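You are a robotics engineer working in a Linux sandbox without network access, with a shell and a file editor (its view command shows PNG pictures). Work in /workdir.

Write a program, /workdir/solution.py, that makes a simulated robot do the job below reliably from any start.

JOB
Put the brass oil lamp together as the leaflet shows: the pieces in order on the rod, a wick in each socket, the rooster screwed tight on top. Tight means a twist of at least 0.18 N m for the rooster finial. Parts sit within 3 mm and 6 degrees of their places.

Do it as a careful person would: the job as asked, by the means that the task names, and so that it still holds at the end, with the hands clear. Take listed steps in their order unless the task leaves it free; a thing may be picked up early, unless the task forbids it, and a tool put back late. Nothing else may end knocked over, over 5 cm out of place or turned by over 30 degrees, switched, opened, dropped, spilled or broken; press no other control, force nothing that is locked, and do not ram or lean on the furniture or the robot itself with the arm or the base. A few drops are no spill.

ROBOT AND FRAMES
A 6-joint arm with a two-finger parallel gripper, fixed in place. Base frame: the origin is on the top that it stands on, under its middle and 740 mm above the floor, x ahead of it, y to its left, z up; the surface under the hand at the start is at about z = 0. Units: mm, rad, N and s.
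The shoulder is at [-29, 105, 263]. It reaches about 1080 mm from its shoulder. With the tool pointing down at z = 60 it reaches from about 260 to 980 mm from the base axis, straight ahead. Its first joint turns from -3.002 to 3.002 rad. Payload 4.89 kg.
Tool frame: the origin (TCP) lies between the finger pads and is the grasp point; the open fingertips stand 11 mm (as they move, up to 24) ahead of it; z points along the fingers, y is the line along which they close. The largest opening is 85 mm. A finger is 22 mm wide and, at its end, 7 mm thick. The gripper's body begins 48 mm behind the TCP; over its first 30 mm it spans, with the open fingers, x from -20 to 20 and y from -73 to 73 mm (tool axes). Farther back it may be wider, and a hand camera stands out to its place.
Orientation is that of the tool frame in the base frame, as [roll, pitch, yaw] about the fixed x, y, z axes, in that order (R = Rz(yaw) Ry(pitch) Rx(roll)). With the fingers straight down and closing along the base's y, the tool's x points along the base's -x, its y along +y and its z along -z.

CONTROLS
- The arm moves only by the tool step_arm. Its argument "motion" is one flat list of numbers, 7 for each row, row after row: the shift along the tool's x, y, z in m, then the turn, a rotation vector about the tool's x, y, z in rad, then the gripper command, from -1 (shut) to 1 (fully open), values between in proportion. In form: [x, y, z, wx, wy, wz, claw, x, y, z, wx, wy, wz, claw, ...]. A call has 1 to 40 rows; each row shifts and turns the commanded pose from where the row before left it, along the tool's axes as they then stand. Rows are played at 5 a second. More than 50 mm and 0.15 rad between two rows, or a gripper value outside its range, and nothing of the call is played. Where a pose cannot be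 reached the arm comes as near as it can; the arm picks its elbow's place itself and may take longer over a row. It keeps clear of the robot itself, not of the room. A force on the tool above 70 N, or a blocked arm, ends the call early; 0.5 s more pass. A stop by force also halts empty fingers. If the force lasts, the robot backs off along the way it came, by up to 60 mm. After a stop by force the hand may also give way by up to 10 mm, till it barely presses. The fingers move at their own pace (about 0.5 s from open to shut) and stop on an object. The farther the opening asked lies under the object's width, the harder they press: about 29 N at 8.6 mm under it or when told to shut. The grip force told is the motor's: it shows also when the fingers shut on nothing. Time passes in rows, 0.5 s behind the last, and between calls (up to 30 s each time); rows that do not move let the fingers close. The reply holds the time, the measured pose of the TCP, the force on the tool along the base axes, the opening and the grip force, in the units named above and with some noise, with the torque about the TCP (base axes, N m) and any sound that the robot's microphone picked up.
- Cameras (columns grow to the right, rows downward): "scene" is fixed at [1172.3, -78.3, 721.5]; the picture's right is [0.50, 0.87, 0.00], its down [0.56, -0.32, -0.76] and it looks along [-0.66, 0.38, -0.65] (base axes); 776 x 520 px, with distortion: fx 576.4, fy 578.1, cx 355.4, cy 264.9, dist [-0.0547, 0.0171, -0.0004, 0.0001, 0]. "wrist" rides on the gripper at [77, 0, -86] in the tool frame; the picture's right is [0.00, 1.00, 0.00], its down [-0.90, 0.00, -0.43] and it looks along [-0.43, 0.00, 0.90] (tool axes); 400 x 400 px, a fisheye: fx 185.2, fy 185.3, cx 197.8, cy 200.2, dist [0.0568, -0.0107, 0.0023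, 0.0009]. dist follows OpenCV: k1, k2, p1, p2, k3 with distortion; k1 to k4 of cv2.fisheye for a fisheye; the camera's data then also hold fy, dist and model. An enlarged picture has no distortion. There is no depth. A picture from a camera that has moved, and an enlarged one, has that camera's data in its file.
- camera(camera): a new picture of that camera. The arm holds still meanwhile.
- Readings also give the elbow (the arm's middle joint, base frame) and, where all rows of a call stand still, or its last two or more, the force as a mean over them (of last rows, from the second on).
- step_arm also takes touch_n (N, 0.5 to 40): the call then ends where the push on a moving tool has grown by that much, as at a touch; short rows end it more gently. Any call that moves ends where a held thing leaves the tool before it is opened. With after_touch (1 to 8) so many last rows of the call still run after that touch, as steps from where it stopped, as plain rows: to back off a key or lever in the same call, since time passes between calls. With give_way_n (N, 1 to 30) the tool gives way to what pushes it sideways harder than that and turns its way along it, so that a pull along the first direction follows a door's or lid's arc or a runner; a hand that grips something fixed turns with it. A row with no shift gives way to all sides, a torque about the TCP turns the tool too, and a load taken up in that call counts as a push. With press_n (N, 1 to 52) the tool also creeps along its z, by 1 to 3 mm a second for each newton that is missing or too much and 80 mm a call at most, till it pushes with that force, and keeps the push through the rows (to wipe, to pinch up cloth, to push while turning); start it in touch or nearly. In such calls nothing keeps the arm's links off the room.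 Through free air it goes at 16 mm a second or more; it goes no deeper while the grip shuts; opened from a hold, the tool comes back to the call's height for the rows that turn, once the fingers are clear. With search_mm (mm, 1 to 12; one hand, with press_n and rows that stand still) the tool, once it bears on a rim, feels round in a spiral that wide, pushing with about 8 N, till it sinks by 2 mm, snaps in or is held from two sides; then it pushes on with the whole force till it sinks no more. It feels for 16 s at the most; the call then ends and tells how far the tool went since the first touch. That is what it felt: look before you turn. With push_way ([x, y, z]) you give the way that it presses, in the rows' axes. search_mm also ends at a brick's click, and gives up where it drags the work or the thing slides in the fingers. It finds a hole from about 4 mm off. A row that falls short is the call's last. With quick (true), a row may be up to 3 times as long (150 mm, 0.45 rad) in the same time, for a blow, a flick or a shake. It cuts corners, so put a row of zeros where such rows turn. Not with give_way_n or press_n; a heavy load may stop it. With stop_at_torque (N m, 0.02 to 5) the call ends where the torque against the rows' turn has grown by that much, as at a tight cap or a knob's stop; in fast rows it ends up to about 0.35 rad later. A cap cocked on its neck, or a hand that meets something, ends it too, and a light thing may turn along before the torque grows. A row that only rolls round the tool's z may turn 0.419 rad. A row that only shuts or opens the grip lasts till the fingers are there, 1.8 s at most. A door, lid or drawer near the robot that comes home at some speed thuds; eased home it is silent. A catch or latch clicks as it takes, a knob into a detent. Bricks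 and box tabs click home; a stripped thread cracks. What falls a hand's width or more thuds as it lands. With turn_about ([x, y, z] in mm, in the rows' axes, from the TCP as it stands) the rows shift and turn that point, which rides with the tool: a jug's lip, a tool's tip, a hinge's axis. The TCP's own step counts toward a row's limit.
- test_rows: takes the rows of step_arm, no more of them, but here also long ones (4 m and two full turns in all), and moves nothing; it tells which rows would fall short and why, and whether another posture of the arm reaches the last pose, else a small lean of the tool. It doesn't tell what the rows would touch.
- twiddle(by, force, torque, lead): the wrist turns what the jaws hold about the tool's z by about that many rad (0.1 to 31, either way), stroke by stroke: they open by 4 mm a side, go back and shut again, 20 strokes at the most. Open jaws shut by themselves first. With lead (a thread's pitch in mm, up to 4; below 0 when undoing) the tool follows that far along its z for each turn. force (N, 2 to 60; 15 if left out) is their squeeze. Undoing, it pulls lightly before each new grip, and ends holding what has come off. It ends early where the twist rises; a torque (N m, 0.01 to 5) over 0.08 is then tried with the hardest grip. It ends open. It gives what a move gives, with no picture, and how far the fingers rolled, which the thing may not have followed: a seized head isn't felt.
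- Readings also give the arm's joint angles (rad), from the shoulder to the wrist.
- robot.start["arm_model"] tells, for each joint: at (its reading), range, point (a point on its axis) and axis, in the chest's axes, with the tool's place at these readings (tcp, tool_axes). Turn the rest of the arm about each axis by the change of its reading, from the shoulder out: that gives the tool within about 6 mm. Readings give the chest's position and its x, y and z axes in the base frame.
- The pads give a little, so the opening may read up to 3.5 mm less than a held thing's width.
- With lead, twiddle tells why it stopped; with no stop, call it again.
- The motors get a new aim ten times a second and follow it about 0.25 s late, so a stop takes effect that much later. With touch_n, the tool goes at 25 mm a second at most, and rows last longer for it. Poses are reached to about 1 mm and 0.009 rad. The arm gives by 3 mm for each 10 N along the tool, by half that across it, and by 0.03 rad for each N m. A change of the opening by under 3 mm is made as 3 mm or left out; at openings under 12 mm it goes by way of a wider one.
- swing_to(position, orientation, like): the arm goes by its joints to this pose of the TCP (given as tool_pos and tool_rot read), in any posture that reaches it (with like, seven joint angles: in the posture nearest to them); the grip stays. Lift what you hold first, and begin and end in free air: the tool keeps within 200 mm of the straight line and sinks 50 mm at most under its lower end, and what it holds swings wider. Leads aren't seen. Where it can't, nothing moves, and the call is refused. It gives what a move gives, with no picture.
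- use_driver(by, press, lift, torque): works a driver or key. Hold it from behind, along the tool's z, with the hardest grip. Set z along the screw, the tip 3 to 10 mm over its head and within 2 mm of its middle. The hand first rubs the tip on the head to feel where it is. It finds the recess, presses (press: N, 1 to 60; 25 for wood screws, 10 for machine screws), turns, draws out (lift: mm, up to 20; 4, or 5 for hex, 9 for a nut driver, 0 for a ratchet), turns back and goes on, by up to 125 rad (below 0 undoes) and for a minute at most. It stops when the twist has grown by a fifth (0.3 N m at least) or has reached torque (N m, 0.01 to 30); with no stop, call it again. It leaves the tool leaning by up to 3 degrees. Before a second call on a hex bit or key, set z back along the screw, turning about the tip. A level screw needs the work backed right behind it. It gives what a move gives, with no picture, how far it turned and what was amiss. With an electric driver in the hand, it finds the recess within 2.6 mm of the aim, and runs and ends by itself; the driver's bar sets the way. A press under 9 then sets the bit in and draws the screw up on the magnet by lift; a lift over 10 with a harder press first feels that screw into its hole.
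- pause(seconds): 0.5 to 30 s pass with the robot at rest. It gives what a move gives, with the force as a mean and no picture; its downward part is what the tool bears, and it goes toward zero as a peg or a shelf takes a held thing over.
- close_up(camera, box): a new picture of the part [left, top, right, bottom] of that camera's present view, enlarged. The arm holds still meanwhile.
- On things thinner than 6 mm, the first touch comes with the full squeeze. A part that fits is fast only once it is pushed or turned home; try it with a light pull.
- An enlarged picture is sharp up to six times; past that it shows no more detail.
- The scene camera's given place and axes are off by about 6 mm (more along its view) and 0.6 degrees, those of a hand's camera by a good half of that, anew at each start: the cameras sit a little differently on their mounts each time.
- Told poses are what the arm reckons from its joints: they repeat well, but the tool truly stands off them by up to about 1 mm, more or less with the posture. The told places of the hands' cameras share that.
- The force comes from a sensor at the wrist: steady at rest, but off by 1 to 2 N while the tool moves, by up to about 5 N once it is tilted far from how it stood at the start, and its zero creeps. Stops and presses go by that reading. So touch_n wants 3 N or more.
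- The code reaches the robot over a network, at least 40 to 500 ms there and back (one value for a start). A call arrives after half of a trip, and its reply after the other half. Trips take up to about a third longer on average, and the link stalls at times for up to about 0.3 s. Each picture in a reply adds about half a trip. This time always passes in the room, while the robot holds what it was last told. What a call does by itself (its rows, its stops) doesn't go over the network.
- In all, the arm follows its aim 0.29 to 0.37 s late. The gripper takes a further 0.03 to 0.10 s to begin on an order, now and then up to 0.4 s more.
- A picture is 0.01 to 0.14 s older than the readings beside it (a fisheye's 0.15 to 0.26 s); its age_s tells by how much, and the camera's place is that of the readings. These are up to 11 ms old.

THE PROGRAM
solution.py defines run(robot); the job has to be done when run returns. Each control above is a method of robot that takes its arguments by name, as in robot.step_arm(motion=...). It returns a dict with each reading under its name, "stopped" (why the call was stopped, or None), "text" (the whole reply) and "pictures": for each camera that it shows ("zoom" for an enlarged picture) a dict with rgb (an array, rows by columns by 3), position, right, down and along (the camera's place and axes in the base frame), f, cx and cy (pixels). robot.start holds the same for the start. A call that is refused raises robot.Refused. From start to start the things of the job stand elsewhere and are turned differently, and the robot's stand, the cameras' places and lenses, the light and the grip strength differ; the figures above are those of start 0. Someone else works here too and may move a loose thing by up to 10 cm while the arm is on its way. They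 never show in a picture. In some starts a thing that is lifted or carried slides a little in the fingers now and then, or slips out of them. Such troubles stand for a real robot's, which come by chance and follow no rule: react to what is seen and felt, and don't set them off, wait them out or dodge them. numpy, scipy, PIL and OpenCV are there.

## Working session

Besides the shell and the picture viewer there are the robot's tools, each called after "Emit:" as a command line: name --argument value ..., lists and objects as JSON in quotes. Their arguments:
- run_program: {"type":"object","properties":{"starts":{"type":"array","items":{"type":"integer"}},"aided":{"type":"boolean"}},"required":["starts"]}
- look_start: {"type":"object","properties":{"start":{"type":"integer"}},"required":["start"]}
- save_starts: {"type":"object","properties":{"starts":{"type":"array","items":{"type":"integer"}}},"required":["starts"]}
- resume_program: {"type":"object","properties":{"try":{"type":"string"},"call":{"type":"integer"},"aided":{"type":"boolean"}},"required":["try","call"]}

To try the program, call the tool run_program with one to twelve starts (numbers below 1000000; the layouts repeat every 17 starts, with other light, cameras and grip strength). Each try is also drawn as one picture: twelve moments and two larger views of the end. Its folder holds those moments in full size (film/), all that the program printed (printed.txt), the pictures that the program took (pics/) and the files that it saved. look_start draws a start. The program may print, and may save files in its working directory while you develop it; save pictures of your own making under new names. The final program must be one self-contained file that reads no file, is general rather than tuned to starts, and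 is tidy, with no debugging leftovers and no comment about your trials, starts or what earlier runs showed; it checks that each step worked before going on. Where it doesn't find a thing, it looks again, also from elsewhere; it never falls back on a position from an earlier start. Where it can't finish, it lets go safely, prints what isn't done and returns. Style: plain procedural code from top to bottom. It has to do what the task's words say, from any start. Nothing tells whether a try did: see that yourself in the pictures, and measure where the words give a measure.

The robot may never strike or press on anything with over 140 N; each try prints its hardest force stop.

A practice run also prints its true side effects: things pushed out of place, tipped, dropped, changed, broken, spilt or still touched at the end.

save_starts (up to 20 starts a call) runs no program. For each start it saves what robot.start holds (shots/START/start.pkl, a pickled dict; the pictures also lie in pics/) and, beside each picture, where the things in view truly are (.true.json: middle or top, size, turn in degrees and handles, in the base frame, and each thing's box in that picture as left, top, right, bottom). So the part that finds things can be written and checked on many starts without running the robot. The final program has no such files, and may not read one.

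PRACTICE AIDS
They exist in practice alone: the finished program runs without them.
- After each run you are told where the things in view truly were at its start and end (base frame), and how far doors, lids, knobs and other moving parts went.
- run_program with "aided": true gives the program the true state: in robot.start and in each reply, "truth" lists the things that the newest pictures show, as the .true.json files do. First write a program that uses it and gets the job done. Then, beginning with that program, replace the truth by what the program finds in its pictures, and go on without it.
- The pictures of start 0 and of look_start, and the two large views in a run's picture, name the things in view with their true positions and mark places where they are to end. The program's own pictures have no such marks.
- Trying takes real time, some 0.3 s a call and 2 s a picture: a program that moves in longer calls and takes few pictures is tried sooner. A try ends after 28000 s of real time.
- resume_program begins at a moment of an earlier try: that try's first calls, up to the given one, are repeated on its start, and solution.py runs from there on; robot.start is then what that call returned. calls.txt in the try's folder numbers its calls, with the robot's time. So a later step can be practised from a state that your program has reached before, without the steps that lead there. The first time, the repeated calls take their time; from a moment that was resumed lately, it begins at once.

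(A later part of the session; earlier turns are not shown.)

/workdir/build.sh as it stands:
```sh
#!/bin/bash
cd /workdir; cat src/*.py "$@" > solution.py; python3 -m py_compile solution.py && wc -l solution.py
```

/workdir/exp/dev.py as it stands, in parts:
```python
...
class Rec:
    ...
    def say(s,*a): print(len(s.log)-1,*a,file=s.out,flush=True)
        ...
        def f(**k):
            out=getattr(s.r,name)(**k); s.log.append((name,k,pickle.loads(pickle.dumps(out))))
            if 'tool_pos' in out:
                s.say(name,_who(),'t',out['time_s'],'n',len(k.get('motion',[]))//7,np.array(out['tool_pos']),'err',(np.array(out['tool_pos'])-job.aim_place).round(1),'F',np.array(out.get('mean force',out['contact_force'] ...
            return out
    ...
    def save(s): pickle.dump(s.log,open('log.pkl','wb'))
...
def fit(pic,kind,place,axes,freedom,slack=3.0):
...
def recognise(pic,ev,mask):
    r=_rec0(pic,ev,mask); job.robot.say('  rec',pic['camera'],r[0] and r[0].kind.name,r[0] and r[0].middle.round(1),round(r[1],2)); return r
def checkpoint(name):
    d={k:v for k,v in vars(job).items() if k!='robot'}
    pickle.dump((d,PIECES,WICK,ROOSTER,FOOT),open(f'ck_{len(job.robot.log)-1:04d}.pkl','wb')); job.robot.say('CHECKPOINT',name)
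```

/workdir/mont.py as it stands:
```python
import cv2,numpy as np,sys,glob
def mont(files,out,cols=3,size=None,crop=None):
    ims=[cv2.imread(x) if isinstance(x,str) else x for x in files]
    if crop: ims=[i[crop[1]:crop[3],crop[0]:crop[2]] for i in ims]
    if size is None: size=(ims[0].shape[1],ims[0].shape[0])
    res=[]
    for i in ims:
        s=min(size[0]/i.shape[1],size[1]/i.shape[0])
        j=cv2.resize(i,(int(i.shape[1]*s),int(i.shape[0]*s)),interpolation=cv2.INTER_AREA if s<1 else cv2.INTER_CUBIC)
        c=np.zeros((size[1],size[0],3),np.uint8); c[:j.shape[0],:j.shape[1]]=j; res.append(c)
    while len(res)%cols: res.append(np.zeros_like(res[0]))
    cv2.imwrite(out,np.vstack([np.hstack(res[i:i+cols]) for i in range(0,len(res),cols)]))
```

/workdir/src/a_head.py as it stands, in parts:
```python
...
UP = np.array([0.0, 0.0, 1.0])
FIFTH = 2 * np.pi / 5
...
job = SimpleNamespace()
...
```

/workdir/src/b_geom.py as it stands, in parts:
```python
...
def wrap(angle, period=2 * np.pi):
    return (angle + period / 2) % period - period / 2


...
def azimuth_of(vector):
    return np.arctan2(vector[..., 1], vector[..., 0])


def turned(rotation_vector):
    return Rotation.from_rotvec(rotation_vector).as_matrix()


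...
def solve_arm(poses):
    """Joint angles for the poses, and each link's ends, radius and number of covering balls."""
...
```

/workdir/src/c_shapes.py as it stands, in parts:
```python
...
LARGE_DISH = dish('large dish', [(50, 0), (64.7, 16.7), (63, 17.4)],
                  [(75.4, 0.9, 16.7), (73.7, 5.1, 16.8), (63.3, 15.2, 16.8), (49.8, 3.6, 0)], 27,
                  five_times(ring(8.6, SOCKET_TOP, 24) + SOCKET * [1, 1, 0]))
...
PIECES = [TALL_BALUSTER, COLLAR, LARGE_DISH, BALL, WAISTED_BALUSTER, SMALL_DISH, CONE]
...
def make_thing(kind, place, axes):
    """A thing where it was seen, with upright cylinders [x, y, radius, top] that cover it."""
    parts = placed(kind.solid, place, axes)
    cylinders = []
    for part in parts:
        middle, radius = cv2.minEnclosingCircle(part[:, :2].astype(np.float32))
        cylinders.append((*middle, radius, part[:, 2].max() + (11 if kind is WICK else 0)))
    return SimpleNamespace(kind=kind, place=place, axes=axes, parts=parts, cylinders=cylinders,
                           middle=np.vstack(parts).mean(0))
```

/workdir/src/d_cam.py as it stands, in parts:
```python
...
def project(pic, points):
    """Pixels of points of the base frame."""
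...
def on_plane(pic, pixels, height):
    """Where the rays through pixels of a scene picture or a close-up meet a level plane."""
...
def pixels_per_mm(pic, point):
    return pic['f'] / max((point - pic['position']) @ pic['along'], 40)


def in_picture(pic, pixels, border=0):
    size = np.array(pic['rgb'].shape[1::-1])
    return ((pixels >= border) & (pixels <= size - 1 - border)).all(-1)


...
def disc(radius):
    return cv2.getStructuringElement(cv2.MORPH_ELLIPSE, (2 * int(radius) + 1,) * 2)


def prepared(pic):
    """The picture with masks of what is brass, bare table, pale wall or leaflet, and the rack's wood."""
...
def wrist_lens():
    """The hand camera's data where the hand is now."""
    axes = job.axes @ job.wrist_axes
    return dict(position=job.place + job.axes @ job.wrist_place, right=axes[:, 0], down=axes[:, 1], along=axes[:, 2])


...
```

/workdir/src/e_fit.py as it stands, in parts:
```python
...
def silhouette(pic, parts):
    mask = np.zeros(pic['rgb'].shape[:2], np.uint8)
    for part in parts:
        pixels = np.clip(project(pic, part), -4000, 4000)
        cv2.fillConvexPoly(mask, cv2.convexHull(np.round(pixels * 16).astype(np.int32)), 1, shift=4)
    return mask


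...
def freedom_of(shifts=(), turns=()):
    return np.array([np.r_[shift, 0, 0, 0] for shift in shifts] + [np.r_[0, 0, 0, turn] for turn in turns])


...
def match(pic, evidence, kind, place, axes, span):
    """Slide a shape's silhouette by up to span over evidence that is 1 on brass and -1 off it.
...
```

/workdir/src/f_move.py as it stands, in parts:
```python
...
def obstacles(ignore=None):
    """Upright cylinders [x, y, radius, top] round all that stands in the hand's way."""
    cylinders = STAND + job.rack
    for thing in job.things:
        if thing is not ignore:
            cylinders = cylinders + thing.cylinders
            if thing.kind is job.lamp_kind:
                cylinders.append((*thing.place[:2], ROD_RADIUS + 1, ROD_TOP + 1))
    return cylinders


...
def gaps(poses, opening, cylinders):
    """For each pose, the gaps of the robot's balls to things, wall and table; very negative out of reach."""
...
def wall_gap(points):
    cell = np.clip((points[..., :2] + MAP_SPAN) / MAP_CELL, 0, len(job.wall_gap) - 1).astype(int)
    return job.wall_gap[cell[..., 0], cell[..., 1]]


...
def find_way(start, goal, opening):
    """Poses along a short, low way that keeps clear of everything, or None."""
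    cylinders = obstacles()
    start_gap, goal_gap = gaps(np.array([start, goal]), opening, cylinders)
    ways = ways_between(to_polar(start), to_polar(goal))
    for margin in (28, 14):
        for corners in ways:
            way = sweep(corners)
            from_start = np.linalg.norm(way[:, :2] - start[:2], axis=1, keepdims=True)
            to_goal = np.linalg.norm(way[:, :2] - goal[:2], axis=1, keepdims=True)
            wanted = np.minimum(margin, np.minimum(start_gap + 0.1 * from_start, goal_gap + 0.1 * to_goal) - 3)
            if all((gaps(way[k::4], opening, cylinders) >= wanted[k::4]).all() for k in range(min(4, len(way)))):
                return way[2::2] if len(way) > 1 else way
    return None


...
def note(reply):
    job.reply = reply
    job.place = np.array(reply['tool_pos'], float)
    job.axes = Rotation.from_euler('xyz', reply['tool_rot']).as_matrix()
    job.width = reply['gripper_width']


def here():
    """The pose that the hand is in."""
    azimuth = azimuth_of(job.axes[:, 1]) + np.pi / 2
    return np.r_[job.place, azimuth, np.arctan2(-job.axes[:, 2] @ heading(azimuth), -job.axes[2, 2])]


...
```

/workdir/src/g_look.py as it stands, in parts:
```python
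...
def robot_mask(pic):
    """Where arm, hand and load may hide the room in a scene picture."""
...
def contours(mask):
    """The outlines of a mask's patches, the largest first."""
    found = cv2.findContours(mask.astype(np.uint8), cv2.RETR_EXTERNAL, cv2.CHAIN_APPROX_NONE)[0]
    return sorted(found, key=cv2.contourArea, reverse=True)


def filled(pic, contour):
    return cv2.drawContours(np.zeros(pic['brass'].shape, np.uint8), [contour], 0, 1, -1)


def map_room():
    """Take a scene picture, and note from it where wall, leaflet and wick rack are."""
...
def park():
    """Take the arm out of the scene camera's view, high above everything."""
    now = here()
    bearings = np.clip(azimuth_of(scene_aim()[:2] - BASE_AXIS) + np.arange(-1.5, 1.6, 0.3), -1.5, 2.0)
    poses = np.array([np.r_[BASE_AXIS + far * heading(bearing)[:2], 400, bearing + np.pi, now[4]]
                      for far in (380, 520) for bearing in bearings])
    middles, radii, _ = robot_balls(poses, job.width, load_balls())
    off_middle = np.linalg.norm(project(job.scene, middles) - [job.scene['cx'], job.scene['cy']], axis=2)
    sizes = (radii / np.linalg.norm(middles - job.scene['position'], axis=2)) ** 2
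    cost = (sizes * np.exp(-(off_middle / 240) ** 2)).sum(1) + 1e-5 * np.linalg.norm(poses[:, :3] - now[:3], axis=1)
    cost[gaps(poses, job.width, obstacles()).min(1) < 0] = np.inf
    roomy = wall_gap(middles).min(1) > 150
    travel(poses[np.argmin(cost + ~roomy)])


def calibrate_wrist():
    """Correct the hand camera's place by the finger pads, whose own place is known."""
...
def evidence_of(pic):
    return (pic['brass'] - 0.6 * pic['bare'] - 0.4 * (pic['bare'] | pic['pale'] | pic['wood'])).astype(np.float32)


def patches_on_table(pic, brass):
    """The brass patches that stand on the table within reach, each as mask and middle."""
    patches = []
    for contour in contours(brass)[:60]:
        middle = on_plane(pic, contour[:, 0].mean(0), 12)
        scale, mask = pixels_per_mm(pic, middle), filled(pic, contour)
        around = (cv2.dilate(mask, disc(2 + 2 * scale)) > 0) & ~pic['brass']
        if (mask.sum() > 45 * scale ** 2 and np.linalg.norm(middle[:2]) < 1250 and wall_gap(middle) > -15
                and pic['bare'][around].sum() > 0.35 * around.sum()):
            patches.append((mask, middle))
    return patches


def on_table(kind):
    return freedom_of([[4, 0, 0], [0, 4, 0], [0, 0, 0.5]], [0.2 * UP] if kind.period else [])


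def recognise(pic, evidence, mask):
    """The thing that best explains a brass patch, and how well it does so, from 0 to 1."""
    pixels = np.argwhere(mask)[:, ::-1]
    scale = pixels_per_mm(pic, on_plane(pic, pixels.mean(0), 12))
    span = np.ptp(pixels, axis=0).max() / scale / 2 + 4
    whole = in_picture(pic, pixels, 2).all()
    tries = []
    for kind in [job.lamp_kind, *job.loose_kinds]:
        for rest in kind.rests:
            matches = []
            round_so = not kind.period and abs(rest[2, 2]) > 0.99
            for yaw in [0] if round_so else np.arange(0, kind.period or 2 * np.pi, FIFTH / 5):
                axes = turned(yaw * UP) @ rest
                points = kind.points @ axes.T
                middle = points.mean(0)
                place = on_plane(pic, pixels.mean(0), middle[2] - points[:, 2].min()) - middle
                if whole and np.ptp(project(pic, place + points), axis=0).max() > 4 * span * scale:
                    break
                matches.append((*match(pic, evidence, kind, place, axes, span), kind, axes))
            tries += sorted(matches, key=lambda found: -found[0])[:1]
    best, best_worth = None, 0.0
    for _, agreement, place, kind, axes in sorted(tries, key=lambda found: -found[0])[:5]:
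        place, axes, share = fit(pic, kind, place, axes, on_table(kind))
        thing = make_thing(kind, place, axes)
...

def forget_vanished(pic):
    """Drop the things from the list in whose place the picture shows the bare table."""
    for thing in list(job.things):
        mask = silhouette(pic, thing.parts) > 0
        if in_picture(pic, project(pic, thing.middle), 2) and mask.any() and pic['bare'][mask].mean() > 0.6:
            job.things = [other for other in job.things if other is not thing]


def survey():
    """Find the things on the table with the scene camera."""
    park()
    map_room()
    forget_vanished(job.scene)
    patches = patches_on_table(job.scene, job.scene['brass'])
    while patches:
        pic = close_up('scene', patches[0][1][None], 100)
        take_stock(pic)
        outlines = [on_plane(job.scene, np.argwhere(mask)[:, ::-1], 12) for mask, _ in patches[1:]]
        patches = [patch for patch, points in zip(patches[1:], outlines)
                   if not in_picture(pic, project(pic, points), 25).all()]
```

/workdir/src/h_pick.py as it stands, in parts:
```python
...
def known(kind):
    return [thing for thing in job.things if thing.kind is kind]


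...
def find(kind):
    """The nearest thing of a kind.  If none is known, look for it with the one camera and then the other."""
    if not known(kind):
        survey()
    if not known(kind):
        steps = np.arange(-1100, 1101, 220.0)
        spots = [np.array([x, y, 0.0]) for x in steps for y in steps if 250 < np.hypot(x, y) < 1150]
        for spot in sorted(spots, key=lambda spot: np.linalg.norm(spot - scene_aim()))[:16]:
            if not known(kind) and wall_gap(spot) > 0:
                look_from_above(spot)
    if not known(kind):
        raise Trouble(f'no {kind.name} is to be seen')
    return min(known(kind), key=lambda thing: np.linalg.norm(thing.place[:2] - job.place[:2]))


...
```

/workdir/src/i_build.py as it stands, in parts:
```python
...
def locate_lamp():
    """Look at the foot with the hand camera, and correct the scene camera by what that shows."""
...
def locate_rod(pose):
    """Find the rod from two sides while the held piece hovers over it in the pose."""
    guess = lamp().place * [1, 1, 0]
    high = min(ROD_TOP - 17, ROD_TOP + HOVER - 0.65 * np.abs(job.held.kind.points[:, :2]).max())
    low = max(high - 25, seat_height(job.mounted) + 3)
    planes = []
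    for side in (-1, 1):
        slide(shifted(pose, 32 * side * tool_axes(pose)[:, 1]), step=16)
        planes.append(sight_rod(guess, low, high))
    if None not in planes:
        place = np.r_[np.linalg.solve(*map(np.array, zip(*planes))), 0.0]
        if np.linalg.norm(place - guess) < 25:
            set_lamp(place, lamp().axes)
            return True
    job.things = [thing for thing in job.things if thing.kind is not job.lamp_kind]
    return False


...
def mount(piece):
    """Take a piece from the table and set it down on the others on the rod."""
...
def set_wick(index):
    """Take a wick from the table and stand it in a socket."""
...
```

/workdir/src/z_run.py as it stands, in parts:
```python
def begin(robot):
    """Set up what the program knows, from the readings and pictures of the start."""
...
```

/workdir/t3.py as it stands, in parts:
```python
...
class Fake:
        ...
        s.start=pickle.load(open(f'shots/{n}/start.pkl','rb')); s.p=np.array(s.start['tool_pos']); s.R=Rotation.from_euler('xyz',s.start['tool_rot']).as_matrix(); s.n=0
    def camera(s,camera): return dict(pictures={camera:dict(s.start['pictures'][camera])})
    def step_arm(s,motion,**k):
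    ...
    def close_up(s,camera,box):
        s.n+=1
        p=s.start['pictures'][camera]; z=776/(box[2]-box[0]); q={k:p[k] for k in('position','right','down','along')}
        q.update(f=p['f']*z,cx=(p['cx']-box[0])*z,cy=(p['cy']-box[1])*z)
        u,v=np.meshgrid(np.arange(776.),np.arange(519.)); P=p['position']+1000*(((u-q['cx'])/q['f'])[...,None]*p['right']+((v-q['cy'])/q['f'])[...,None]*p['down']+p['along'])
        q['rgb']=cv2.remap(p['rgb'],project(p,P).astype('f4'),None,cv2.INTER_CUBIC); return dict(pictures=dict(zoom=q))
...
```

View /workdir/v/a.png

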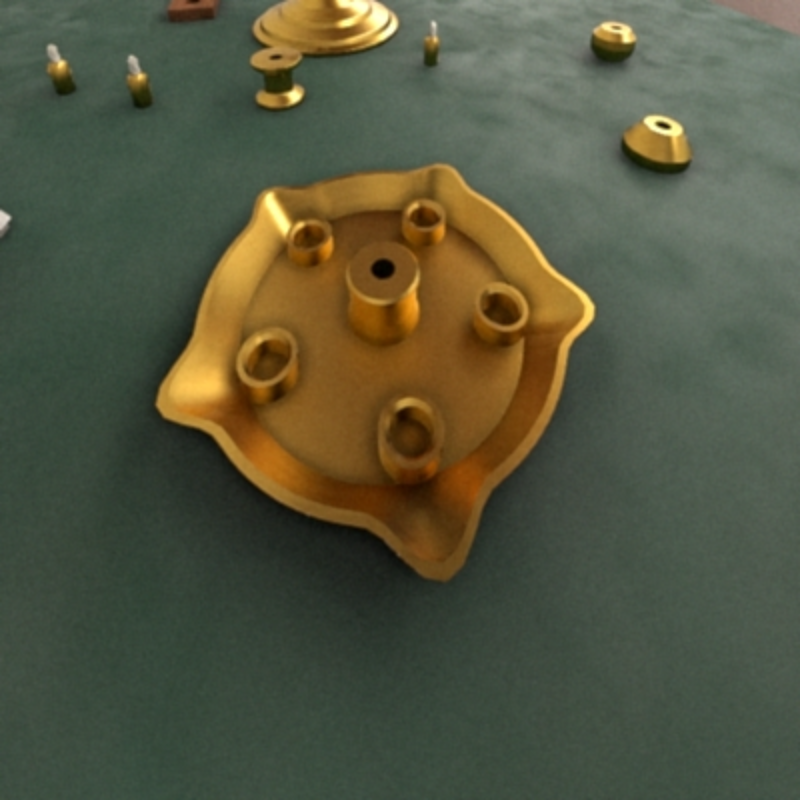

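```bash
cd /workdir; ./build.sh; cat > t5.py <<'E'
import pickle,sys
from t3 import *
L=pickle.load(open('runs/010_start16/log.pkl','rb'))
r=Fake(16); begin(r)
pic=dict(L[80][2]['pictures']['zoom']); note(L[79][2]); job.wrist_place=job.told_place+[2.46,-0.03,3.61]
pic.update(wrist_lens()); pic=dict(prepared(pic),camera='wrist')
ev=evidence_of(pic)
scale = pixels_per_mm(pic, on_plane(pic, np.array(pic['brass'].shape[::-1]) / 2, 0))
brass = cv2.morphologyEx(pic['brass'].astype(np.uint8), cv2.MORPH_CLOSE, disc(2 * scale))
ps=patches_on_table(pic,brass); mask=ps[0][0]
pixels = np.argwhere(mask)[:, ::-1]
print(scale,ps[0][1])
span = np.ptp(pixels, axis=0).max() / scale / 2 + 4
for yaw in np.arange(0,FIFTH,FIFTH/5):
    kind=LARGE_DISH; axes=turned(yaw*UP); points = kind.points @ axes.T; middle = points.mean(0)
    place = on_plane(pic, pixels.mean(0), middle[2] - points[:, 2].min()) - middle
    m=match(pic,ev,kind,place,axes,span); f=fit(pic,kind,m[2],axes,on_table(kind)); f2=fit(pic,kind,m[2],axes,on_table(kind),10)
    print(yaw,place,m,f[0],f[2],f2[0],f2[2])
cv2.imwrite('v/a.png',np.hstack([pic['brass'],pic['bare']])[::-1,::-1]*255)
E
python t5.py
```

```text
1136 solution.py
1.5258890765339492 [ -7.53800547 373.44624895  12.        ]
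0.0 [-7.90599592e+00  3.72393388e+02  1.06581410e-14] (np.float64(6654.6166869312765), np.float32(0.32317185), array([3.76306496e+01, 4.01148648e+02, 1.95399252e-14])) [ 3.72772434e+01  4.01460290e+02 -2.18030180e-02] 0.23846318226034913 [3.99621335e+01 3.97747728e+02 6.87456349e-03] 0.2593281638067813
0.25132741228718347 [-7.90599592e+00  3.72393388e+02  1.06581410e-14] (np.float64(6646.684518810989), np.float32(0.3235421), array([7.27645273e+00, 3.83673490e+02, 1.95399252e-14])) [ 8.56679048e+00  3.83723666e+02 -2.96838393e-02] 0.4000253519444937 [ 1.29096533e+01  3.83952664e+02 -2.88271738e-01] 0.8161609040712468
0.5026548245743669 [-7.90599592e+00  3.72393388e+02  1.06581410e-14] (np.float64(6576.69135374803), np.float32(0.32061353), array([2.07613719e+01, 3.90493135e+02, 1.95399252e-14])) [ 2.10883660e+01  3.89653944e+02 -1.60288939e-02] 0.2769798245501829 [ 1.97527849e+01  3.87355291e+02 -8.62579292e-03] 0.2972330852895446
0.7539822368615504 [-7.90599592e+00  3.72393388e+02 -1.42108547e-14] (np.float64(6560.0263144473265), np.float32(0.31931862), array([ 2.07613719e+01,  3.90493135e+02, -2.13162821e-14])) [ 2.02791503e+01  3.90524360e+02 -5.73200646e-03] 0.28311960066145603 [ 1.88185468e+01  3.89384540e+02 -1.55693795e-01] 0.3007304485982101
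1.0053096491487339 [-7.90599592e+00  3.72393388e+02  1.06581410e-14] (np.float64(6572.441687354088), np.float32(0.31954837), array([2.07613719e+01, 3.90493135e+02, 1.95399252e-14])) [ 2.13770395e+01  3.89940833e+02 -8.03756715e-02] 0.24853610032124784 [2.22170478e+01 3.86510313e+02 2.10952046e-02] 0.3018786557940745[ WARN:0@0.439] global loadsave.cpp:1063 imwrite_ Unsupported depth image for selected encoder is fallbacked to CV_8U.
```

View /workdir/v/a.png

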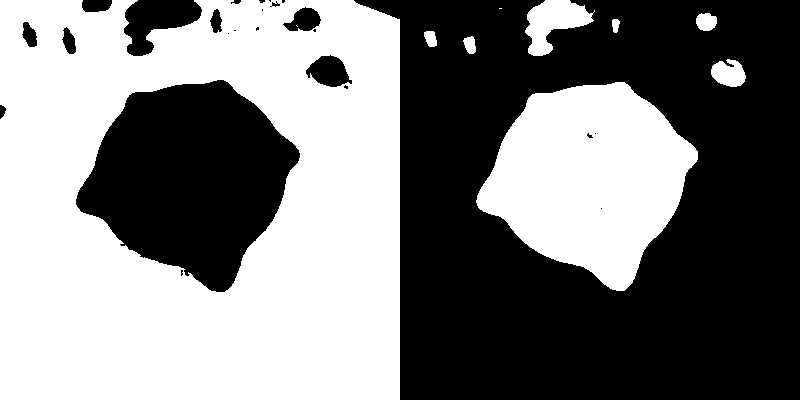

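```bash
cd /workdir; python - <<'E'
import re
p='src/g_look.py'; s=open(p).read()
a=s.index('def patches_on_table'); b=s.index('def forget_vanished')
new='''def patches_on_table(pic, brass):
    """The outlines of the brass patches that stand on the table within reach."""
    patches = []
    for contour in contours(brass)[:60]:
        middle = on_plane(pic, contour[:, 0].mean(0), 12)
        scale, mask = pixels_per_mm(pic, middle), filled(pic, contour)
        around = (cv2.dilate(mask, disc(2 + 2 * scale)) > 0) & ~pic['brass']
        if (mask.sum() > 45 * scale ** 2 and np.linalg.norm(middle[:2]) < 1300 and wall_gap(middle) > -15
                and pic['bare'][around].sum() > 0.35 * around.sum()):
            patches.append(contour)
    return patches


def on_table(kind):
    return freedom_of([[4, 0, 0], [0, 4, 0], [0, 0, 0.5]], [0.2 * UP] if kind.period else [])


def guesses(pic, evidence, pixels):
    """For each kind and way to rest, the place and axes in which its silhouette best covers a patch."""
    scale = pixels_per_mm(pic, on_plane(pic, pixels.mean(0), 12))
    span = np.ptp(pixels, axis=0).max() / scale / 2 + 4
    for kind in [job.lamp_kind, *job.loose_kinds]:
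        for rest in kind.rests:
            matches = []
            round_so = not kind.period and abs(rest[2, 2]) > 0.99
            for yaw in [0] if round_so else np.arange(0, kind.period or 2 * np.pi, FIFTH / 5):
                axes = turned(yaw * UP) @ rest
                points = kind.points @ axes.T
                middle = points.mean(0)
                spread = on_plane(pic, pixels, middle[2] - points[:, 2].min())
                place = (spread.min(0) + spread.max(0)) / 2 - middle
                if np.ptp(project(pic, place + points), axis=0).max() > 4 * span * scale:
                    break
                matches.append((*match(pic, evidence, kind, place, axes, span), kind, axes))
            yield from sorted(matches, key=lambda found: -found[0])[:1]


def recognise(pic, evidence, contour):
    """The thing that best explains a brass patch, or None."""
    mask, things = filled(pic, contour) > 0, []
    for _, _, place, kind, axes in sorted(guesses(pic, evidence, contour[:, 0]), key=lambda found: -found[0])[:5]:
        _, agreement, place = match(pic, evidence, kind, place, axes, 10)
        place, axes, share = fit(pic, kind, place, axes, on_table(kind), 2.5 + np.ptp(kind.points[:, 0]) / 40)
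        thing = make_thing(kind, place, axes)
        thing.worth = share * max(agreement, 0) ** 0.5 * silhouette(pic, thing.parts)[mask].mean() ** 0.15
        things.append(thing)
    return max((thing for thing in things if thing.worth > 0.3), key=lambda thing: thing.worth, default=None)


def as_before(thing):
    """The lamp looks the same after a fifth of a turn: keep the numbering of its sockets."""
    if thing.kind is job.lamp_kind and thing.kind.period:
        thing.axes = turned((job.lamp_yaw + wrap(azimuth_of(thing.axes[:, 0]) - job.lamp_yaw, FIFTH)) * UP)
    return thing


def wholly_in(pic, thing):
    return in_picture(pic, project(pic, np.vstack(thing.parts))).mean() > 0.95


def take_stock(pic):
    """Bring the list of things up to date from a close-up."""
    evidence, found = evidence_of(pic), []
    scale = pixels_per_mm(pic, on_plane(pic, np.array(pic['brass'].shape[::-1]) / 2, 0))
    brass = cv2.morphologyEx(pic['brass'].astype(np.uint8), cv2.MORPH_CLOSE, disc(2 * scale))
    if pic['camera'] == 'scene':
        brass[robot_mask(pic)] = 0
    forget_vanished(pic)
    for thing in job.things:
        if in_picture(pic, project(pic, thing.middle), -200) and not wholly_in(pic, thing):
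            brass[cv2.dilate(silhouette(pic, thing.parts), disc(2 * scale)) > 0] = 0
    for _ in range(20):
        patches = patches_on_table(pic, cv2.morphologyEx(brass, cv2.MORPH_OPEN, disc(1.5 * scale)))
        if not patches:
            break
        thing, mask = recognise(pic, evidence, patches[0]), filled(pic, patches[0])
        if thing and wholly_in(pic, thing) and (thing.worth > 0.5 or in_picture(pic, patches[0], 2).all()):
            mask = cv2.dilate(silhouette(pic, thing.parts), disc(2 * scale))
            found.append(as_before(thing))
        brass[mask > 0], evidence[mask > 0] = 0, 0
    for new in found:
        rivals = [old for old in job.things if np.linalg.norm(old.middle - new.middle) < 25]
        if all(old.kind is new.kind or old.worth < new.worth + 0.1 for old in rivals):
            forget(*rivals)
            job.things.append(new)


def forget(*things):
    job.things = [thing for thing in job.things if not any(thing is gone for gone in things)]


'''
s=s[:a]+new+s[b:]
s=s.replace('''    for thing in list(job.things):
        mask = silhouette(pic, thing.parts) > 0
        if in_picture(pic, project(pic, thing.middle), 2) and mask.any() and pic['bare'][mask].mean() > 0.6:
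            job.things = [other for other in job.things if other is not thing]
''','''    for thing in job.things:
        mask = silhouette(pic, thing.parts) > 0
        if in_picture(pic, project(pic, thing.middle), 2) and mask.any() and pic['bare'][mask].mean() > 0.6:
            forget(thing)
''')
a=s.index('    patches = patches_on_table(job.scene')
s=s[:a]+'''    patches = [on_plane(job.scene, contour[:, 0], 12) for contour in patches_on_table(job.scene, job.scene['brass'])]
    while patches:
        pic = close_up('scene', patches.pop(0), 55)
        take_stock(pic)
        patches = [points for points in patches if not in_picture(pic, project(pic, points), 25).all()]


'''
open(p,'w').write(s)
p='src/c_shapes.py'; s=open(p).read()
s=s.replace('''middle=np.vstack(parts).mean(0))''','''middle=np.vstack(parts).mean(0), worth=1.0)''')
open(p,'w').write(s)
p='src/h_pick.py'; s=open(p).read()
s=s.replace('''    return min(known(kind), key=lambda thing: np.linalg.norm(thing.place[:2] - job.place[:2]))''','''    return max(known(kind), key=lambda thing: thing.worth - np.linalg.norm(thing.place[:2] - job.place[:2]) / 2000)''')
s=s.replace('''"""The nearest thing of a kind.''','''"""The surest and nearest thing of a kind.''')
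s=s.replace('job.things = [other for other in job.things if other is not thing]','forget(thing)')
open(p,'w').write(s)
p='src/i_build.py'; s=open(p).read()
s=s.replace('job.things = [thing for thing in job.things if thing.kind is not job.lamp_kind]','forget(*known(job.lamp_kind))')
open(p,'w').write(s)
p='exp/dev.py'; s=open(p).read()
s=s.replace("job.robot.say('  rec',pic['camera'],r[0] and r[0].kind.name,r[0] and r[0].middle.round(1),round(r[1],2))","job.robot.say('  rec',pic['camera'],*((r.kind.name,r.middle.round(1),round(r.worth,2)) if r else ('none',on_plane(pic,mask[:,0].mean(0),12).round())))")
open(p,'w').write(s)
E
./build.sh; cat > t5.py <<'E'
import pickle,sys
from t3 import *
L=pickle.load(open('runs/010_start16/log.pkl','rb'))
r=Fake(16); begin(r); S.job.scene=prepared(L[3][2]['pictures']['scene']); note(L[2][2])
job.wrist_place=job.told_place+[2.46,-0.03,3.61]
last=None
for i,(n,k,o) in enumerate(L):
    if 'tool_pos' in o: note(o)
    if n=='close_up' and (k['camera']=='scene' or i in(16,19,50,80)):
        pic=dict(o['pictures']['zoom'])
        if k['camera']=='wrist': pic.update(wrist_lens())
        pic=dict(prepared(pic),camera=k['camera']); old=list(job.things); t=time.time(); take_stock(pic)
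        print(i,round(time.time()-t,1),[(t.kind.name,t.middle[:2].round().tolist(),round(t.worth,2)) for t in job.things if not any(t is o for o in old)])
E
python t5.py | sed 's/np.float64//g'
```

```text
1146 solution.py
4 1.1 [('lamp foot', [225.0, 578.0], (0.9)), ('waisted baluster', [106.0, 524.0], (0.91)), ('wick', [324.0, 616.0], (0.72)), ('wick', [208.0, 460.0], (0.72)), ('wick', [53.0, 596.0], (0.79))]
5 0.7 [('large dish', [8.0, 379.0], (0.64))]
6 0.5 [('small dish', [244.0, 919.0], (0.5))]
7 1.0 [('flat collar', [464.0, 451.0], (0.74)), ('tall baluster', [363.0, 460.0], (0.76)), ('ball bead', [298.0, 340.0], (0.86)), ('cone bead', [175.0, 298.0], (0.93)), ('wick', [208.0, 460.0], (0.7))]
8 0.5 [('flat collar', [464.0, 451.0], (0.77)), ('tall baluster', [363.0, 460.0], (0.77))]
9 0.2 [('rooster', [353.0, 749.0], (0.7))]
10 0.5 [('ball bead', [298.0, 340.0], (0.85)), ('cone bead', [175.0, 298.0], (0.88))]
11 0.3 [('rooster', [353.0, 749.0], (0.75)), ('wick', [536.0, 739.0], (0.71)), ('wick', [324.0, 616.0], (0.72))]
12 0.1 [('wick', [53.0, 596.0], (0.8)), ('wick', [34.0, 657.0], (0.78))]
13 0.1 []
16 0.4 [('lamp foot', [228.0, 579.0], (0.95)), ('waisted baluster', [109.0, 526.0], (0.79)), ('wick', [327.0, 616.0], (0.75))]
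50 0.1 [('flat collar', [466.0, 451.0], (0.82))]
80 0.5 [('large dish', [13.0, 384.0], (0.77)), ('cone bead', [174.0, 301.0], (0.8)), ('waisted baluster', [110.0, 526.0], (0.76)), ('wick', [59.0, 601.0], (0.78)), ('wick', [43.0, 665.0], (0.72)), ('wick', [211.0, 463.0], (0.66))]
```

```bash
cd /workdir; cat >> t5.py <<'E'
note(L[2][2]); job.robot=type('R',(),dict(camera=lambda s,camera:L[3][2]))(); map_room(); note(L[79][2]); job.robot=r
print(here(), solve_arm(here()[None])[0], L[79][2]['joint angles'])
g=gaps(here()[None],job.width,obstacles()); print(g.min(), g.argmin(), g.shape)
def tr(goal,opening=None):
    print('goal',goal,gaps(goal[None],job.width,obstacles()).min(),solve_arm(goal[None])[0]); w=find_way(here(),goal,job.width); print(w)
S.travel=tr
park()
E
python t5.py | sed 's/np.float64//g' | tail -32
```

```text
4 1.2 [('lamp foot', [225.0, 578.0], (0.9)), ('waisted baluster', [106.0, 524.0], (0.91)), ('wick', [324.0, 616.0], (0.72)), ('wick', [208.0, 460.0], (0.72)), ('wick', [53.0, 596.0], (0.79))]
5 0.7 [('large dish', [8.0, 379.0], (0.64))]
6 0.6 [('small dish', [244.0, 919.0], (0.5))]
7 1.0 [('flat collar', [464.0, 451.0], (0.74)), ('tall baluster', [363.0, 460.0], (0.76)), ('ball bead', [298.0, 340.0], (0.86)), ('cone bead', [175.0, 298.0], (0.93)), ('wick', [208.0, 460.0], (0.7))]
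8 0.5 [('flat collar', [464.0, 451.0], (0.77)), ('tall baluster', [363.0, 460.0], (0.77))]
9 0.2 [('rooster', [353.0, 749.0], (0.7))]
10 0.5 [('ball bead', [298.0, 340.0], (0.85)), ('cone bead', [175.0, 298.0], (0.88))]
11 0.3 [('rooster', [353.0, 749.0], (0.75)), ('wick', [536.0, 739.0], (0.71)), ('wick', [324.0, 616.0], (0.72))]
12 0.1 [('wick', [53.0, 596.0], (0.8)), ('wick', [34.0, 657.0], (0.78))]
13 0.1 []
16 0.4 [('lamp foot', [228.0, 579.0], (0.95)), ('waisted baluster', [109.0, 526.0], (0.79)), ('wick', [327.0, 616.0], (0.75))]
50 0.1 [('flat collar', [466.0, 451.0], (0.82))]
80 0.5 [('large dish', [13.0, 384.0], (0.77)), ('cone bead', [174.0, 301.0], (0.8)), ('waisted baluster', [110.0, 526.0], (0.76)), ('wick', [59.0, 601.0], (0.78)), ('wick', [43.0, 665.0], (0.72)), ('wick', [211.0, 463.0], (0.66))]
[ 16.1       378.9       151.9         3.6637431   0.6630123] [[1.69479092 0.20442725 2.56735695 3.06579545 2.17407853 1.0805636 ]] [1.696, 0.204, 0.0, 2.564, 3.058, 2.176, 1.082]
79.93798828125 85 (1, 141)
goal [260.93332355 322.53030786 400.           4.15523599   0.6630123 ] 10.96059321540315 [[ 0.39496404 -0.73842252  2.41207282  2.24025689  1.20578314 -0.51131891]]
None
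```

```bash
cd /workdir; python - <<'E'
p='src/g_look.py'; s=open(p).read()
s=s.replace('''bearing + np.pi, now[4]]
''','''bearing + np.pi, tilt]
''').replace('''    now = here()
    bearings''','''    now = here()
    tilt = now[4] if job.held else 0.0
    bearings''').replace("obstacles()).min(1) < 0] = np.inf","obstacles()).min(1) < 20] += 100").replace("for far in (380, 520)","for far in (380, 520, 640)")
open(p,'w').write(s)
p='src/f_move.py'; s=open(p).read()
s=s.replace("for margin in (28, 14):","for margin in (28, 14, 6):")
open(p,'w').write(s)
E
cat > exp/r1.py <<'E'
def run(robot):
    robot=Rec(robot)
    try:
        begin(robot); map_room(); survey()
        print(calibrate_wrist(),job.wrist_place-job.told_place,Rotation.from_matrix(job.wrist_axes@job.told_axes.T).as_rotvec()*57.3)
        locate_lamp(); print(job.scene_shift)
        for p in PIECES:
            checkpoint(p.name)
            mount(p); print('mounted',p.name,job.reply['time_s'])
            if p is LARGE_DISH:
                for k in range(5): checkpoint('wick'); set_wick(k); print('wick',k)
        checkpoint('end')
    except Trouble as e: print('TROUBLE',e)
    finally: robot.save()
E
./build.sh exp/dev.py exp/r1.py
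```

```text
1196 solution.py
```

Emit:
run_program --starts '[16]'

```text
start 16: the program ran to its end; ended at 295 s after 159 calls; force stops 0; side effects: lamp wick5 is still touched; picture: runs/011_start16/film.png
truly, at the start (base frame, mm): oil lamp foot middle [230.0, 580.0, 119.0], turned 46.0 degrees; tall baluster middle [367.0, 461.0, 24.0], turned -143.0 degrees; flat lamp collar middle [467.0, 452.0, 7.0], turned -169.0 degrees; large oil dish middle [16.0, 379.0, 14.0], turned 25.0 degrees; ball bead middle [301.0, 342.0, 13.0], turned -28.0 degrees; waisted baluster middle [112.0, 527.0, 16.0], turned -75.0 degrees; small oil dish middle [255.0, 922.0, 12.0], turned 140.0 degrees; cone bead middle [178.0, 301.0, 10.0], turned 31.0 degrees; lamp wick middle [60.0, 599.0, 18.0], turned 139.0 degrees; lamp wick middle [42.0, 660.0, 18.0], turned 46.0 degrees; lamp wick middle [212.0, 463.0, 18.0], turned 33.0 degrees; lamp wick middle [329.0, 618.0, 18.0], turned -159.0 degrees; lamp wick middle [541.0, 739.0, 18.0], turned -142.0 degrees; rooster finial middle [363.0, 766.0, 10.0], turned 176.0 degrees; lamp leaflet middle [-258.0, 496.0, 133.0], turned 39.0 degrees
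truly, at the end (base frame, mm): oil lamp foot middle [230.0, 580.0, 119.0], turned 46.0 degrees; tall baluster middle [230.0, 580.0, 64.0], turned -101.0 degrees; large oil dish middle [235.0, 577.0, 115.0], turned 64.0 degrees; ball bead middle [301.0, 342.0, 13.0], turned -28.0 degrees; waisted baluster middle [112.0, 527.0, 16.0], turned -75.0 degrees; small oil dish middle [255.0, 922.0, 12.0], turned 140.0 degrees; cone bead middle [178.0, 301.0, 10.0], turned 31.0 degrees; lamp wick middle [60.0, 599.0, 18.0], turned 139.0 degrees; lamp wick middle [42.0, 660.0, 18.0], turned 46.0 degrees; lamp wick middle [212.0, 463.0, 18.0], turned 33.0 degrees; lamp wick middle [329.0, 618.0, 18.0], turned -159.0 degrees; lamp wick middle [264.0, 616.0, 165.0], turned 21.0 degrees; rooster finial middle [363.0, 766.0, 10.0], turned 176.0 degrees; wick rack middle [233.0, 757.0, 7.0], turned 45.0 degrees
True [ 2.46 -0.04  3.62] [ 0.21  0.   -0.23]
[3.63 1.78 0.  ]
mounted tall baluster 82.8
mounted flat collar 141.8
mounted large dish 200.6
TROUBLE the wick does not go into its socket
```

```bash
cd /workdir; grep -n CHECK runs/011_start16/trace.txt; sed -n '/CHECKPOINT large/,$p' runs/011_start16/trace.txt | cut -c1-175 | grep -v '_6\b' | awk 'NR>22' | head -90
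```

```text
31:16 CHECKPOINT tall baluster
65:46 CHECKPOINT flat collar
97:76 CHECKPOINT large dish
135:106 CHECKPOINT wick
91   fit check_held<thread_on large dish [229.78 579.65 280.89] d [ 0.09 -0.09 -0.07] turn [-0.1 -0.  -0. ] share 0.66
91   fit check_held<thread_on large dish [229.78 579.61 280.88] d [ 0.09 -0.13 -0.07] turn [-0.1 -0.  -0. ] share 0.65
92 step_arm locate_rod<thread_on t 173.7 n 5 [257.6 561.5 282.2] err [ 0.3 -0.5 -0.3] F [-0.9 -0.5 -2.5] T [-0.07 -0.09 -0.08] w 24.8   
94 step_arm locate_rod<thread_on t 176.7 n 7 [197.5 583.6 281.8] err [ 0.3 -0.3 -0.7] F [-0.5 -0.5 -2.5] T [0. 0. 0.] w 24.8   
96   fit check_held<thread_on large dish [199.53 590.31 250.48] d [-0.02 -0.05 -0.02] turn [-0.   0.1 -0. ] share 0.66
96   fit check_held<thread_on large dish [199.5  590.19 250.5 ] d [-0.05 -0.18 -0.01] turn [-0.1  0.1 -0. ] share 0.65
97 step_arm settle<thread_on t 180.6 n 3 [226.3 571.6 289. ] err [-0.5 -0.5 -0.5] F [-0.7 -0.6 -2.4] T [-0.07 -0.01 -0.03] w 24.8   
98 step_arm settle<thread_on t 182.3 n 3 [227.5 572.2 281.2] err [ 0.2 -0.4  0. ] F [-0.6 -0.6 -2.1] T [-0.06  0.    0.  ] w 24.8   
99 step_arm settle<thread_on t 183.9 n 3 [226.8 572.2 275.5] err [ 0.2 -0.3 -0.3] F [-0.6 -0.5 -2.4] T [-0.04 -0.03 -0.02] w 24.8   
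100 step_arm settle<thread_on t 185.4 n 3 [227.  572.4 273.6] err [ 0.4  0.2 -0.2] F [-0.6 -0.5 -2.1] T [-0.08 -0.01 -0.01] w 24.8   
101 step_arm thread_on<mount t 188.1 n 8 [226.8 571.1 259.5] err [ 0.4 -0.6 -0.1] F [-1.2 -2.2 -1.9] T [-0.1  -0.05 -0.05] w 24.8   
102 step_arm mount<run t 194.4 n 27 [226.6 571.4 137.5] err [ 0.2 -0.3 -0.1] F [-2.4 -5.6 -0.6] T [-0.17 -0.02 -0.04] w 24.8   
103 step_arm mount<run t 196.9 n 7 [227.1 571.8 133.2] err [0.7 0.1 2.1] F [-1.6 -2.9  2.6] T [-0.06 -0.05 -0.02] w 24.8 stopped in row 7: the force on the tool changed by as 
104 step_arm grip<let_go t 198.4 n 2 [227.2 571.8 133.2] err [0.1 0.  0. ] F [-0.8 -0.6  0.6] T [-0.01 -0.04 -0.02] w 36.4   
105 step_arm let_go<mount t 200.6 n 6 [217.6 546.2 167.9] err [-0.1  0.1 -1. ] F [-0.8 -0.5  0.8] T [-0.01 -0.06 -0.04] w 36.4   
106   fit check_place<mount large dish [229.09 579.32 100.92] d [ 0.    0.89 -0.08] turn [ 0.  0. -1.] share 0.64
106 CHECKPOINT wick
107 step_arm travel<inspect t 207.1 n 23 [540.3 739.8 159. ] err [ 0.4 -0.8  0.5] F [-0.1 -0.   0.8] T [-0.01  0.01  0.01] w 28.4   
108   rec wrist wick [540.5 738.   11.7] 0.61
109 step_arm travel<grasp t 209.3 n 3 [540.5 737.1 159. ] err [ 0.  -0.8  0.5] F [-0.3  0.1  0.6] T [-0.05 -0.03  0.  ] w 28.4   
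110 step_arm grasp<pick_up t 214.1 n 5 [541.4 737.1  74.2] err [ 0.9 -0.8  0.7] F [-0.2 -0.2  0.8] T [-0.01 -0.01  0.01] w 28.4   
111 step_arm settle<grasp t 216.2 n 3 [541.  737.   55.3] err [ 0.5 -0.9  0.8] F [-0.2 -0.4  0.8] T [0.02 0.03 0.02] w 28.4   
112 step_arm settle<grasp t 218.0 n 3 [540.2 738.1  45.1] err [ 0.3 -0.6  0.2] F [-0.2 -0.3  0.8] T [0.01 0.03 0.03] w 28.4   
113 step_arm settle<grasp t 219.6 n 3 [541.1 738.3  41.4] err [ 1.  -0.3  0.8] F [-0.4 -0.6  0.8] T [ 0.06 -0.02  0.01] w 28.4   
114 step_arm settle<grasp t 221.2 n 3 [540.  738.3  38.1] err [0.6 0.  0.4] F [-0.6 -0.4  0.9] T [ 0.02 -0.07 -0.01] w 28.4   
115   fit check_place<grasp wick [540.85 738.93   0.22] d [0.33 0.96 0.23] turn [0. 0. 0.] share 0.75
116 step_arm grasp<pick_up t 223.4 n 3 [540.9 738.3  39.1] err [ 0.8 -0.7  0.8] F [-0.5 -0.4  0.5] T [ 0.04 -0.06  0.  ] w 28.4   
117 step_arm grip<grasp t 224.9 n 2 [540.8 738.3  39.1] err [ 0.7 -0.7  0.8] F [-0.5 -0.5  0.6] T [ 0.04 -0.03  0.01] w 12.0   
118 step_arm grasp<pick_up t 226.9 n 5 [541.4 738.2  61.3] err [ 0.6 -0.7  0.6] F [-0.3 -0.4  0.2] T [ 0.02 -0.03  0.  ] w 12.0   
119   fit check_held<grasp wick [542.18 739.49  21.49] d [ 0.17  0.7  -0.89] turn [-0.8  0.3  0.1] share 0.69
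119   fit check_held<grasp wick [542.64 740.42  20.38] d [ 0.63  1.62 -2.  ] turn [-2.8  1.5  0.1] share 0.54
120 step_arm travel<set_wick t 233.9 n 27 [260.3 609.2 212.2] err [ 0.6 -0.5 -0.3] F [-0.2  0.1 -0.5] T [-0.05 -0.02  0.04] w 12.0   
121 step_arm set_wick<run t 235.5 n 3 [260.  609.5 177.1] err [ 0.3 -0.2 -0.4] F [-0.1  0.4 -0.7] T [ 0.02 -0.01  0.03] w 12.0   
122   fit check_place<locate_dish large dish [229.95 580.89 101.09] d [0.86 1.56 0.09] turn [0.  0.  0.2] share 0.64
123   fit check_held<set_wick wick [256.4  606.57 134.31] d [-1.93 -1.81 -3.11] turn [ 6.2 -6.1  0. ] share 0.49
123   fit check_held<set_wick wick [256.04 606.25 133.99] d [-2.29 -2.13 -3.43] turn [ 5.2 -4.9  0. ] share 0.49
124 step_arm settle<set_wick t 238.7 n 4 [267.5 618.5 172. ] err [-0.3 -0.4 -0.8] F [-0.7  0.  -0.3] T [-0.02 -0.06  0.06] w 12.0   
125 step_arm settle<set_wick t 240.4 n 3 [267.8 618.9 165.3] err [-0.2 -0.1 -0.6] F [-0.4  0.1 -0.1] T [ 0.01 -0.04  0.05] w 12.0   
126 step_arm settle<set_wick t 242.0 n 3 [267.9 619.  161. ] err [ 0.  -0.1 -0.5] F [-0.3  0.4 -0. ] T [-0.02 -0.07  0.08] w 12.0   
127 step_arm settle<set_wick t 243.6 n 3 [267.8 618.8 158.9] err [ 0.1 -0.3 -0.4] F [-0.2  0.2  0.1] T [ 0.01 -0.03  0.05] w 12.0   
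128 step_arm set_wick<run t 245.7 n 10 [267.8 619.4 153. ] err [0.3 0.  8.4] F [-0.6  0.3  0.8] T [-0.03 -0.04  0.07] w 12.0 stopped in row 6: the force on the tool changed by
129 step_arm set_wick<run t 248.0 n 7 [268.3 618.2 185.2] err [ 0.5 -0.7 -0.6] F [-0.4  0.1 -0.8] T [-0.06 -0.01  0.04] w 12.0   
130 step_arm travel<set_wick t 249.6 n 3 [263.7 613.4 212.3] err [ 0.6 -0.7  0.2] F [-0.5  0.2 -0.4] T [-0.05  0.04  0.04] w 12.0   
131 step_arm set_wick<run t 251.2 n 3 [263.9 613.7 177.1] err [ 0.8 -0.4 -0. ] F [-0.4  0.4 -0.9] T [ 0.02 -0.09  0.08] w 12.0   
132   fit check_place<locate_dish large dish [229.73 580.44 101.08] d [-0.22 -0.45  0.08] turn [0.  0.  0.4] share 0.72
133   fit check_held<set_wick wick [255.35 606.23 135.4 ] d [-0.03  0.22 -0.17] turn [ 2.1 -1.4  0. ] share 0.56
133   fit check_held<set_wick wick [255.42 606.28 135.45] d [ 0.04  0.27 -0.12] turn [ 2.2 -1.5  0. ] share 0.55
134 step_arm settle<set_wick t 254.1 n 3 [268.9 618.4 172.7] err [ 0.2 -1.3  0.3] F [-0.6  0.  -0.3] T [-0.02 -0.06  0.07] w 12.0   
135 step_arm settle<set_wick t 255.8 n 3 [268.9 620.1 164. ] err [ 0.3 -0.7 -0.5] F [-0.3  0.3 -0.1] T [0.   0.   0.05] w 12.0   
136 step_arm settle<set_wick t 257.4 n 3 [268.8 620.  160.8] err [ 0.3 -0.2 -0.2] F [-0.3  0.2 -0.3] T [ 0.   -0.02  0.06] w 12.0   
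137 step_arm settle<set_wick t 258.9 n 3 [268.9 619.1 158.9] err [ 0.4 -0.6  0.2] F [-0.1  0.2 -0.2] T [0.01 0.01 0.06] w 12.0   
138 step_arm set_wick<run t 261.2 n 10 [268.8 619.1 152. ] err [ 0.5 -1.   8.3] F [-1.   0.   0.1] T [-0.09  0.03  0.08] w 12.0 stopped in row 7: the force on the tool changed
139 step_arm set_wick<run t 263.6 n 7 [268.6 619.9 185.2] err [-0.1  0.2 -0.2] F [-0.5  0.2 -0.8] T [-0.07  0.03  0.04] w 12.0   
140 step_arm travel<set_wick t 265.2 n 3 [263.2 614.4 211.9] err [-0.2 -0.2 -0. ] F [-0.4  0.2 -0.6] T [-0.06  0.05  0.05] w 12.0   
141 step_arm set_wick<run t 266.8 n 3 [263.6 614.3 177. ] err [ 0.2 -0.3  0.1] F [-0.3  0.5 -0.7] T [-0.02 -0.04  0.08] w 12.0   
142   fit check_place<locate_dish large dish [229.57 580.03 100.99] d [-0.16 -0.4  -0.01] turn [0. 0. 0.] share 0.73
143   fit check_held<set_wick wick [254.44 605.46 135.79] d [ 0.46 -0.09  0.17] turn [-0.2 -1.5  0. ] share 0.53
143   fit check_held<set_wick wick [252.17 603.1  135.78] d [-1.81 -2.46  0.15] turn [-18.2  16.5   0.5] share 0.48
144 step_arm settle<set_wick t 269.7 n 3 [268.1 619.6 171.4] err [-0.4 -0.3 -0.6] F [-0.5  0.2 -0.5] T [ 0.   -0.07  0.07] w 12.0   
145 step_arm settle<set_wick t 271.4 n 3 [269.2 619.7 165.2] err [ 0.5 -0.5  0.3] F [-0.5  0.2 -0.2] T [ 0.01 -0.06  0.07] w 12.0   
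146 step_arm settle<set_wick t 273.0 n 3 [267.9 620.7 159.7] err [ 0.1  0.3 -0. ] F [-0.3  0.2 -0.3] T [0.   0.01 0.06] w 12.0   
147 step_arm settle<set_wick t 274.7 n 3 [268.9 619.7 157.7] err [ 0.3  0.  -0.2] F [-0.4  0.2 -0.4] T [-0.02 -0.04  0.08] w 12.0   
148 step_arm set_wick<run t 277.0 n 10 [267.3 618.9 150. ] err [-0.8 -1.   6.3] F [-1.2 -0.5  0.3] T [-0.09  0.    0.08] w 12.0 stopped in row 7: the force on the tool changed
149 step_arm set_wick<run t 279.5 n 7 [269.1 620.6 184.8] err [ 0.6  0.7 -0.2] F [-0.7  0.  -1. ] T [-0.03  0.    0.07] w 12.0   
150 step_arm travel<set_wick t 281.2 n 3 [264.6 615.1 211.7] err [ 1.   0.6 -0.1] F [-0.5  0.4 -0.6] T [-0.07 -0.02  0.09] w 12.0   
151 step_arm set_wick<run t 282.8 n 3 [264.2 614.7 176.5] err [ 0.6  0.2 -0.3] F [-0.3  0.6 -1. ] T [-0.04 -0.03  0.08] w 12.0   
152   fit check_place<locate_dish large dish [229.69 580.19 101.04] d [0.13 0.16 0.04] turn [0.  0.  0.2] share 0.71
153   fit check_held<set_wick wick [254.57 605.2  135.93] d [-0.17 -0.31  0.02] turn [-1.1  0.7  0. ] share 0.53
153   fit check_held<set_wick wick [254.49 605.12 135.89] d [-0.24 -0.4  -0.01] turn [-1.3  0.8  0. ] share 0.56
154 step_arm settle<set_wick t 285.7 n 3 [268.9 620.4 172.6] err [0.9 0.6 0.2] F [-1.   0.3 -0.6] T [-0.03 -0.09  0.09] w 12.0   
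155 step_arm settle<set_wick t 287.4 n 3 [267.5 620.  164.2] err [ 0.4  0.6 -0.2] F [-0.5  0.2 -0.6] T [ 0.   -0.03  0.07] w 12.0   
156 step_arm settle<set_wick t 289.0 n 3 [267.3 620.  161. ] err [-0.1  0.9  0.3] F [-0.4  0.2 -0.4] T [-0.02 -0.03  0.07] w 12.0   
157 step_arm settle<set_wick t 290.6 n 3 [268.8 619.1 158. ] err [ 0.9  0.2 -0.1] F [-0.5  0.3 -0.2] T [-0.01 -0.06  0.07] w 12.0   
158 step_arm set_wick<run t 292.8 n 10 [268.9 620.2 151.6] err [1.7 0.7 7.7] F [-1.   0.   0.9] T [ 0.04 -0.07  0.06] w 12.0 stopped in row 6: the force on the tool changed by
159 step_arm set_wick<run t 295.2 n 7 [267.8 620.1 185.8] err [-0.2  0.3  0.4] F [-0.6  0.3 -0.8] T [-0.04 -0.01  0.06] w 12.0   
```

```bash
cd /workdir; python -c "
from mont import *
d='runs/011_start16/'
mont([d+'fit_0115_3.jpg',d+'fit_0119_1.5.jpg',d+'fit_0122_5.jpg',d+'fit_0123_1.5.jpg',d+'fit_0106_3.jpg',d+'fit_0096_1.5.jpg'],'v/a.png',3,(480,480))"
```

```text
(no output)
```

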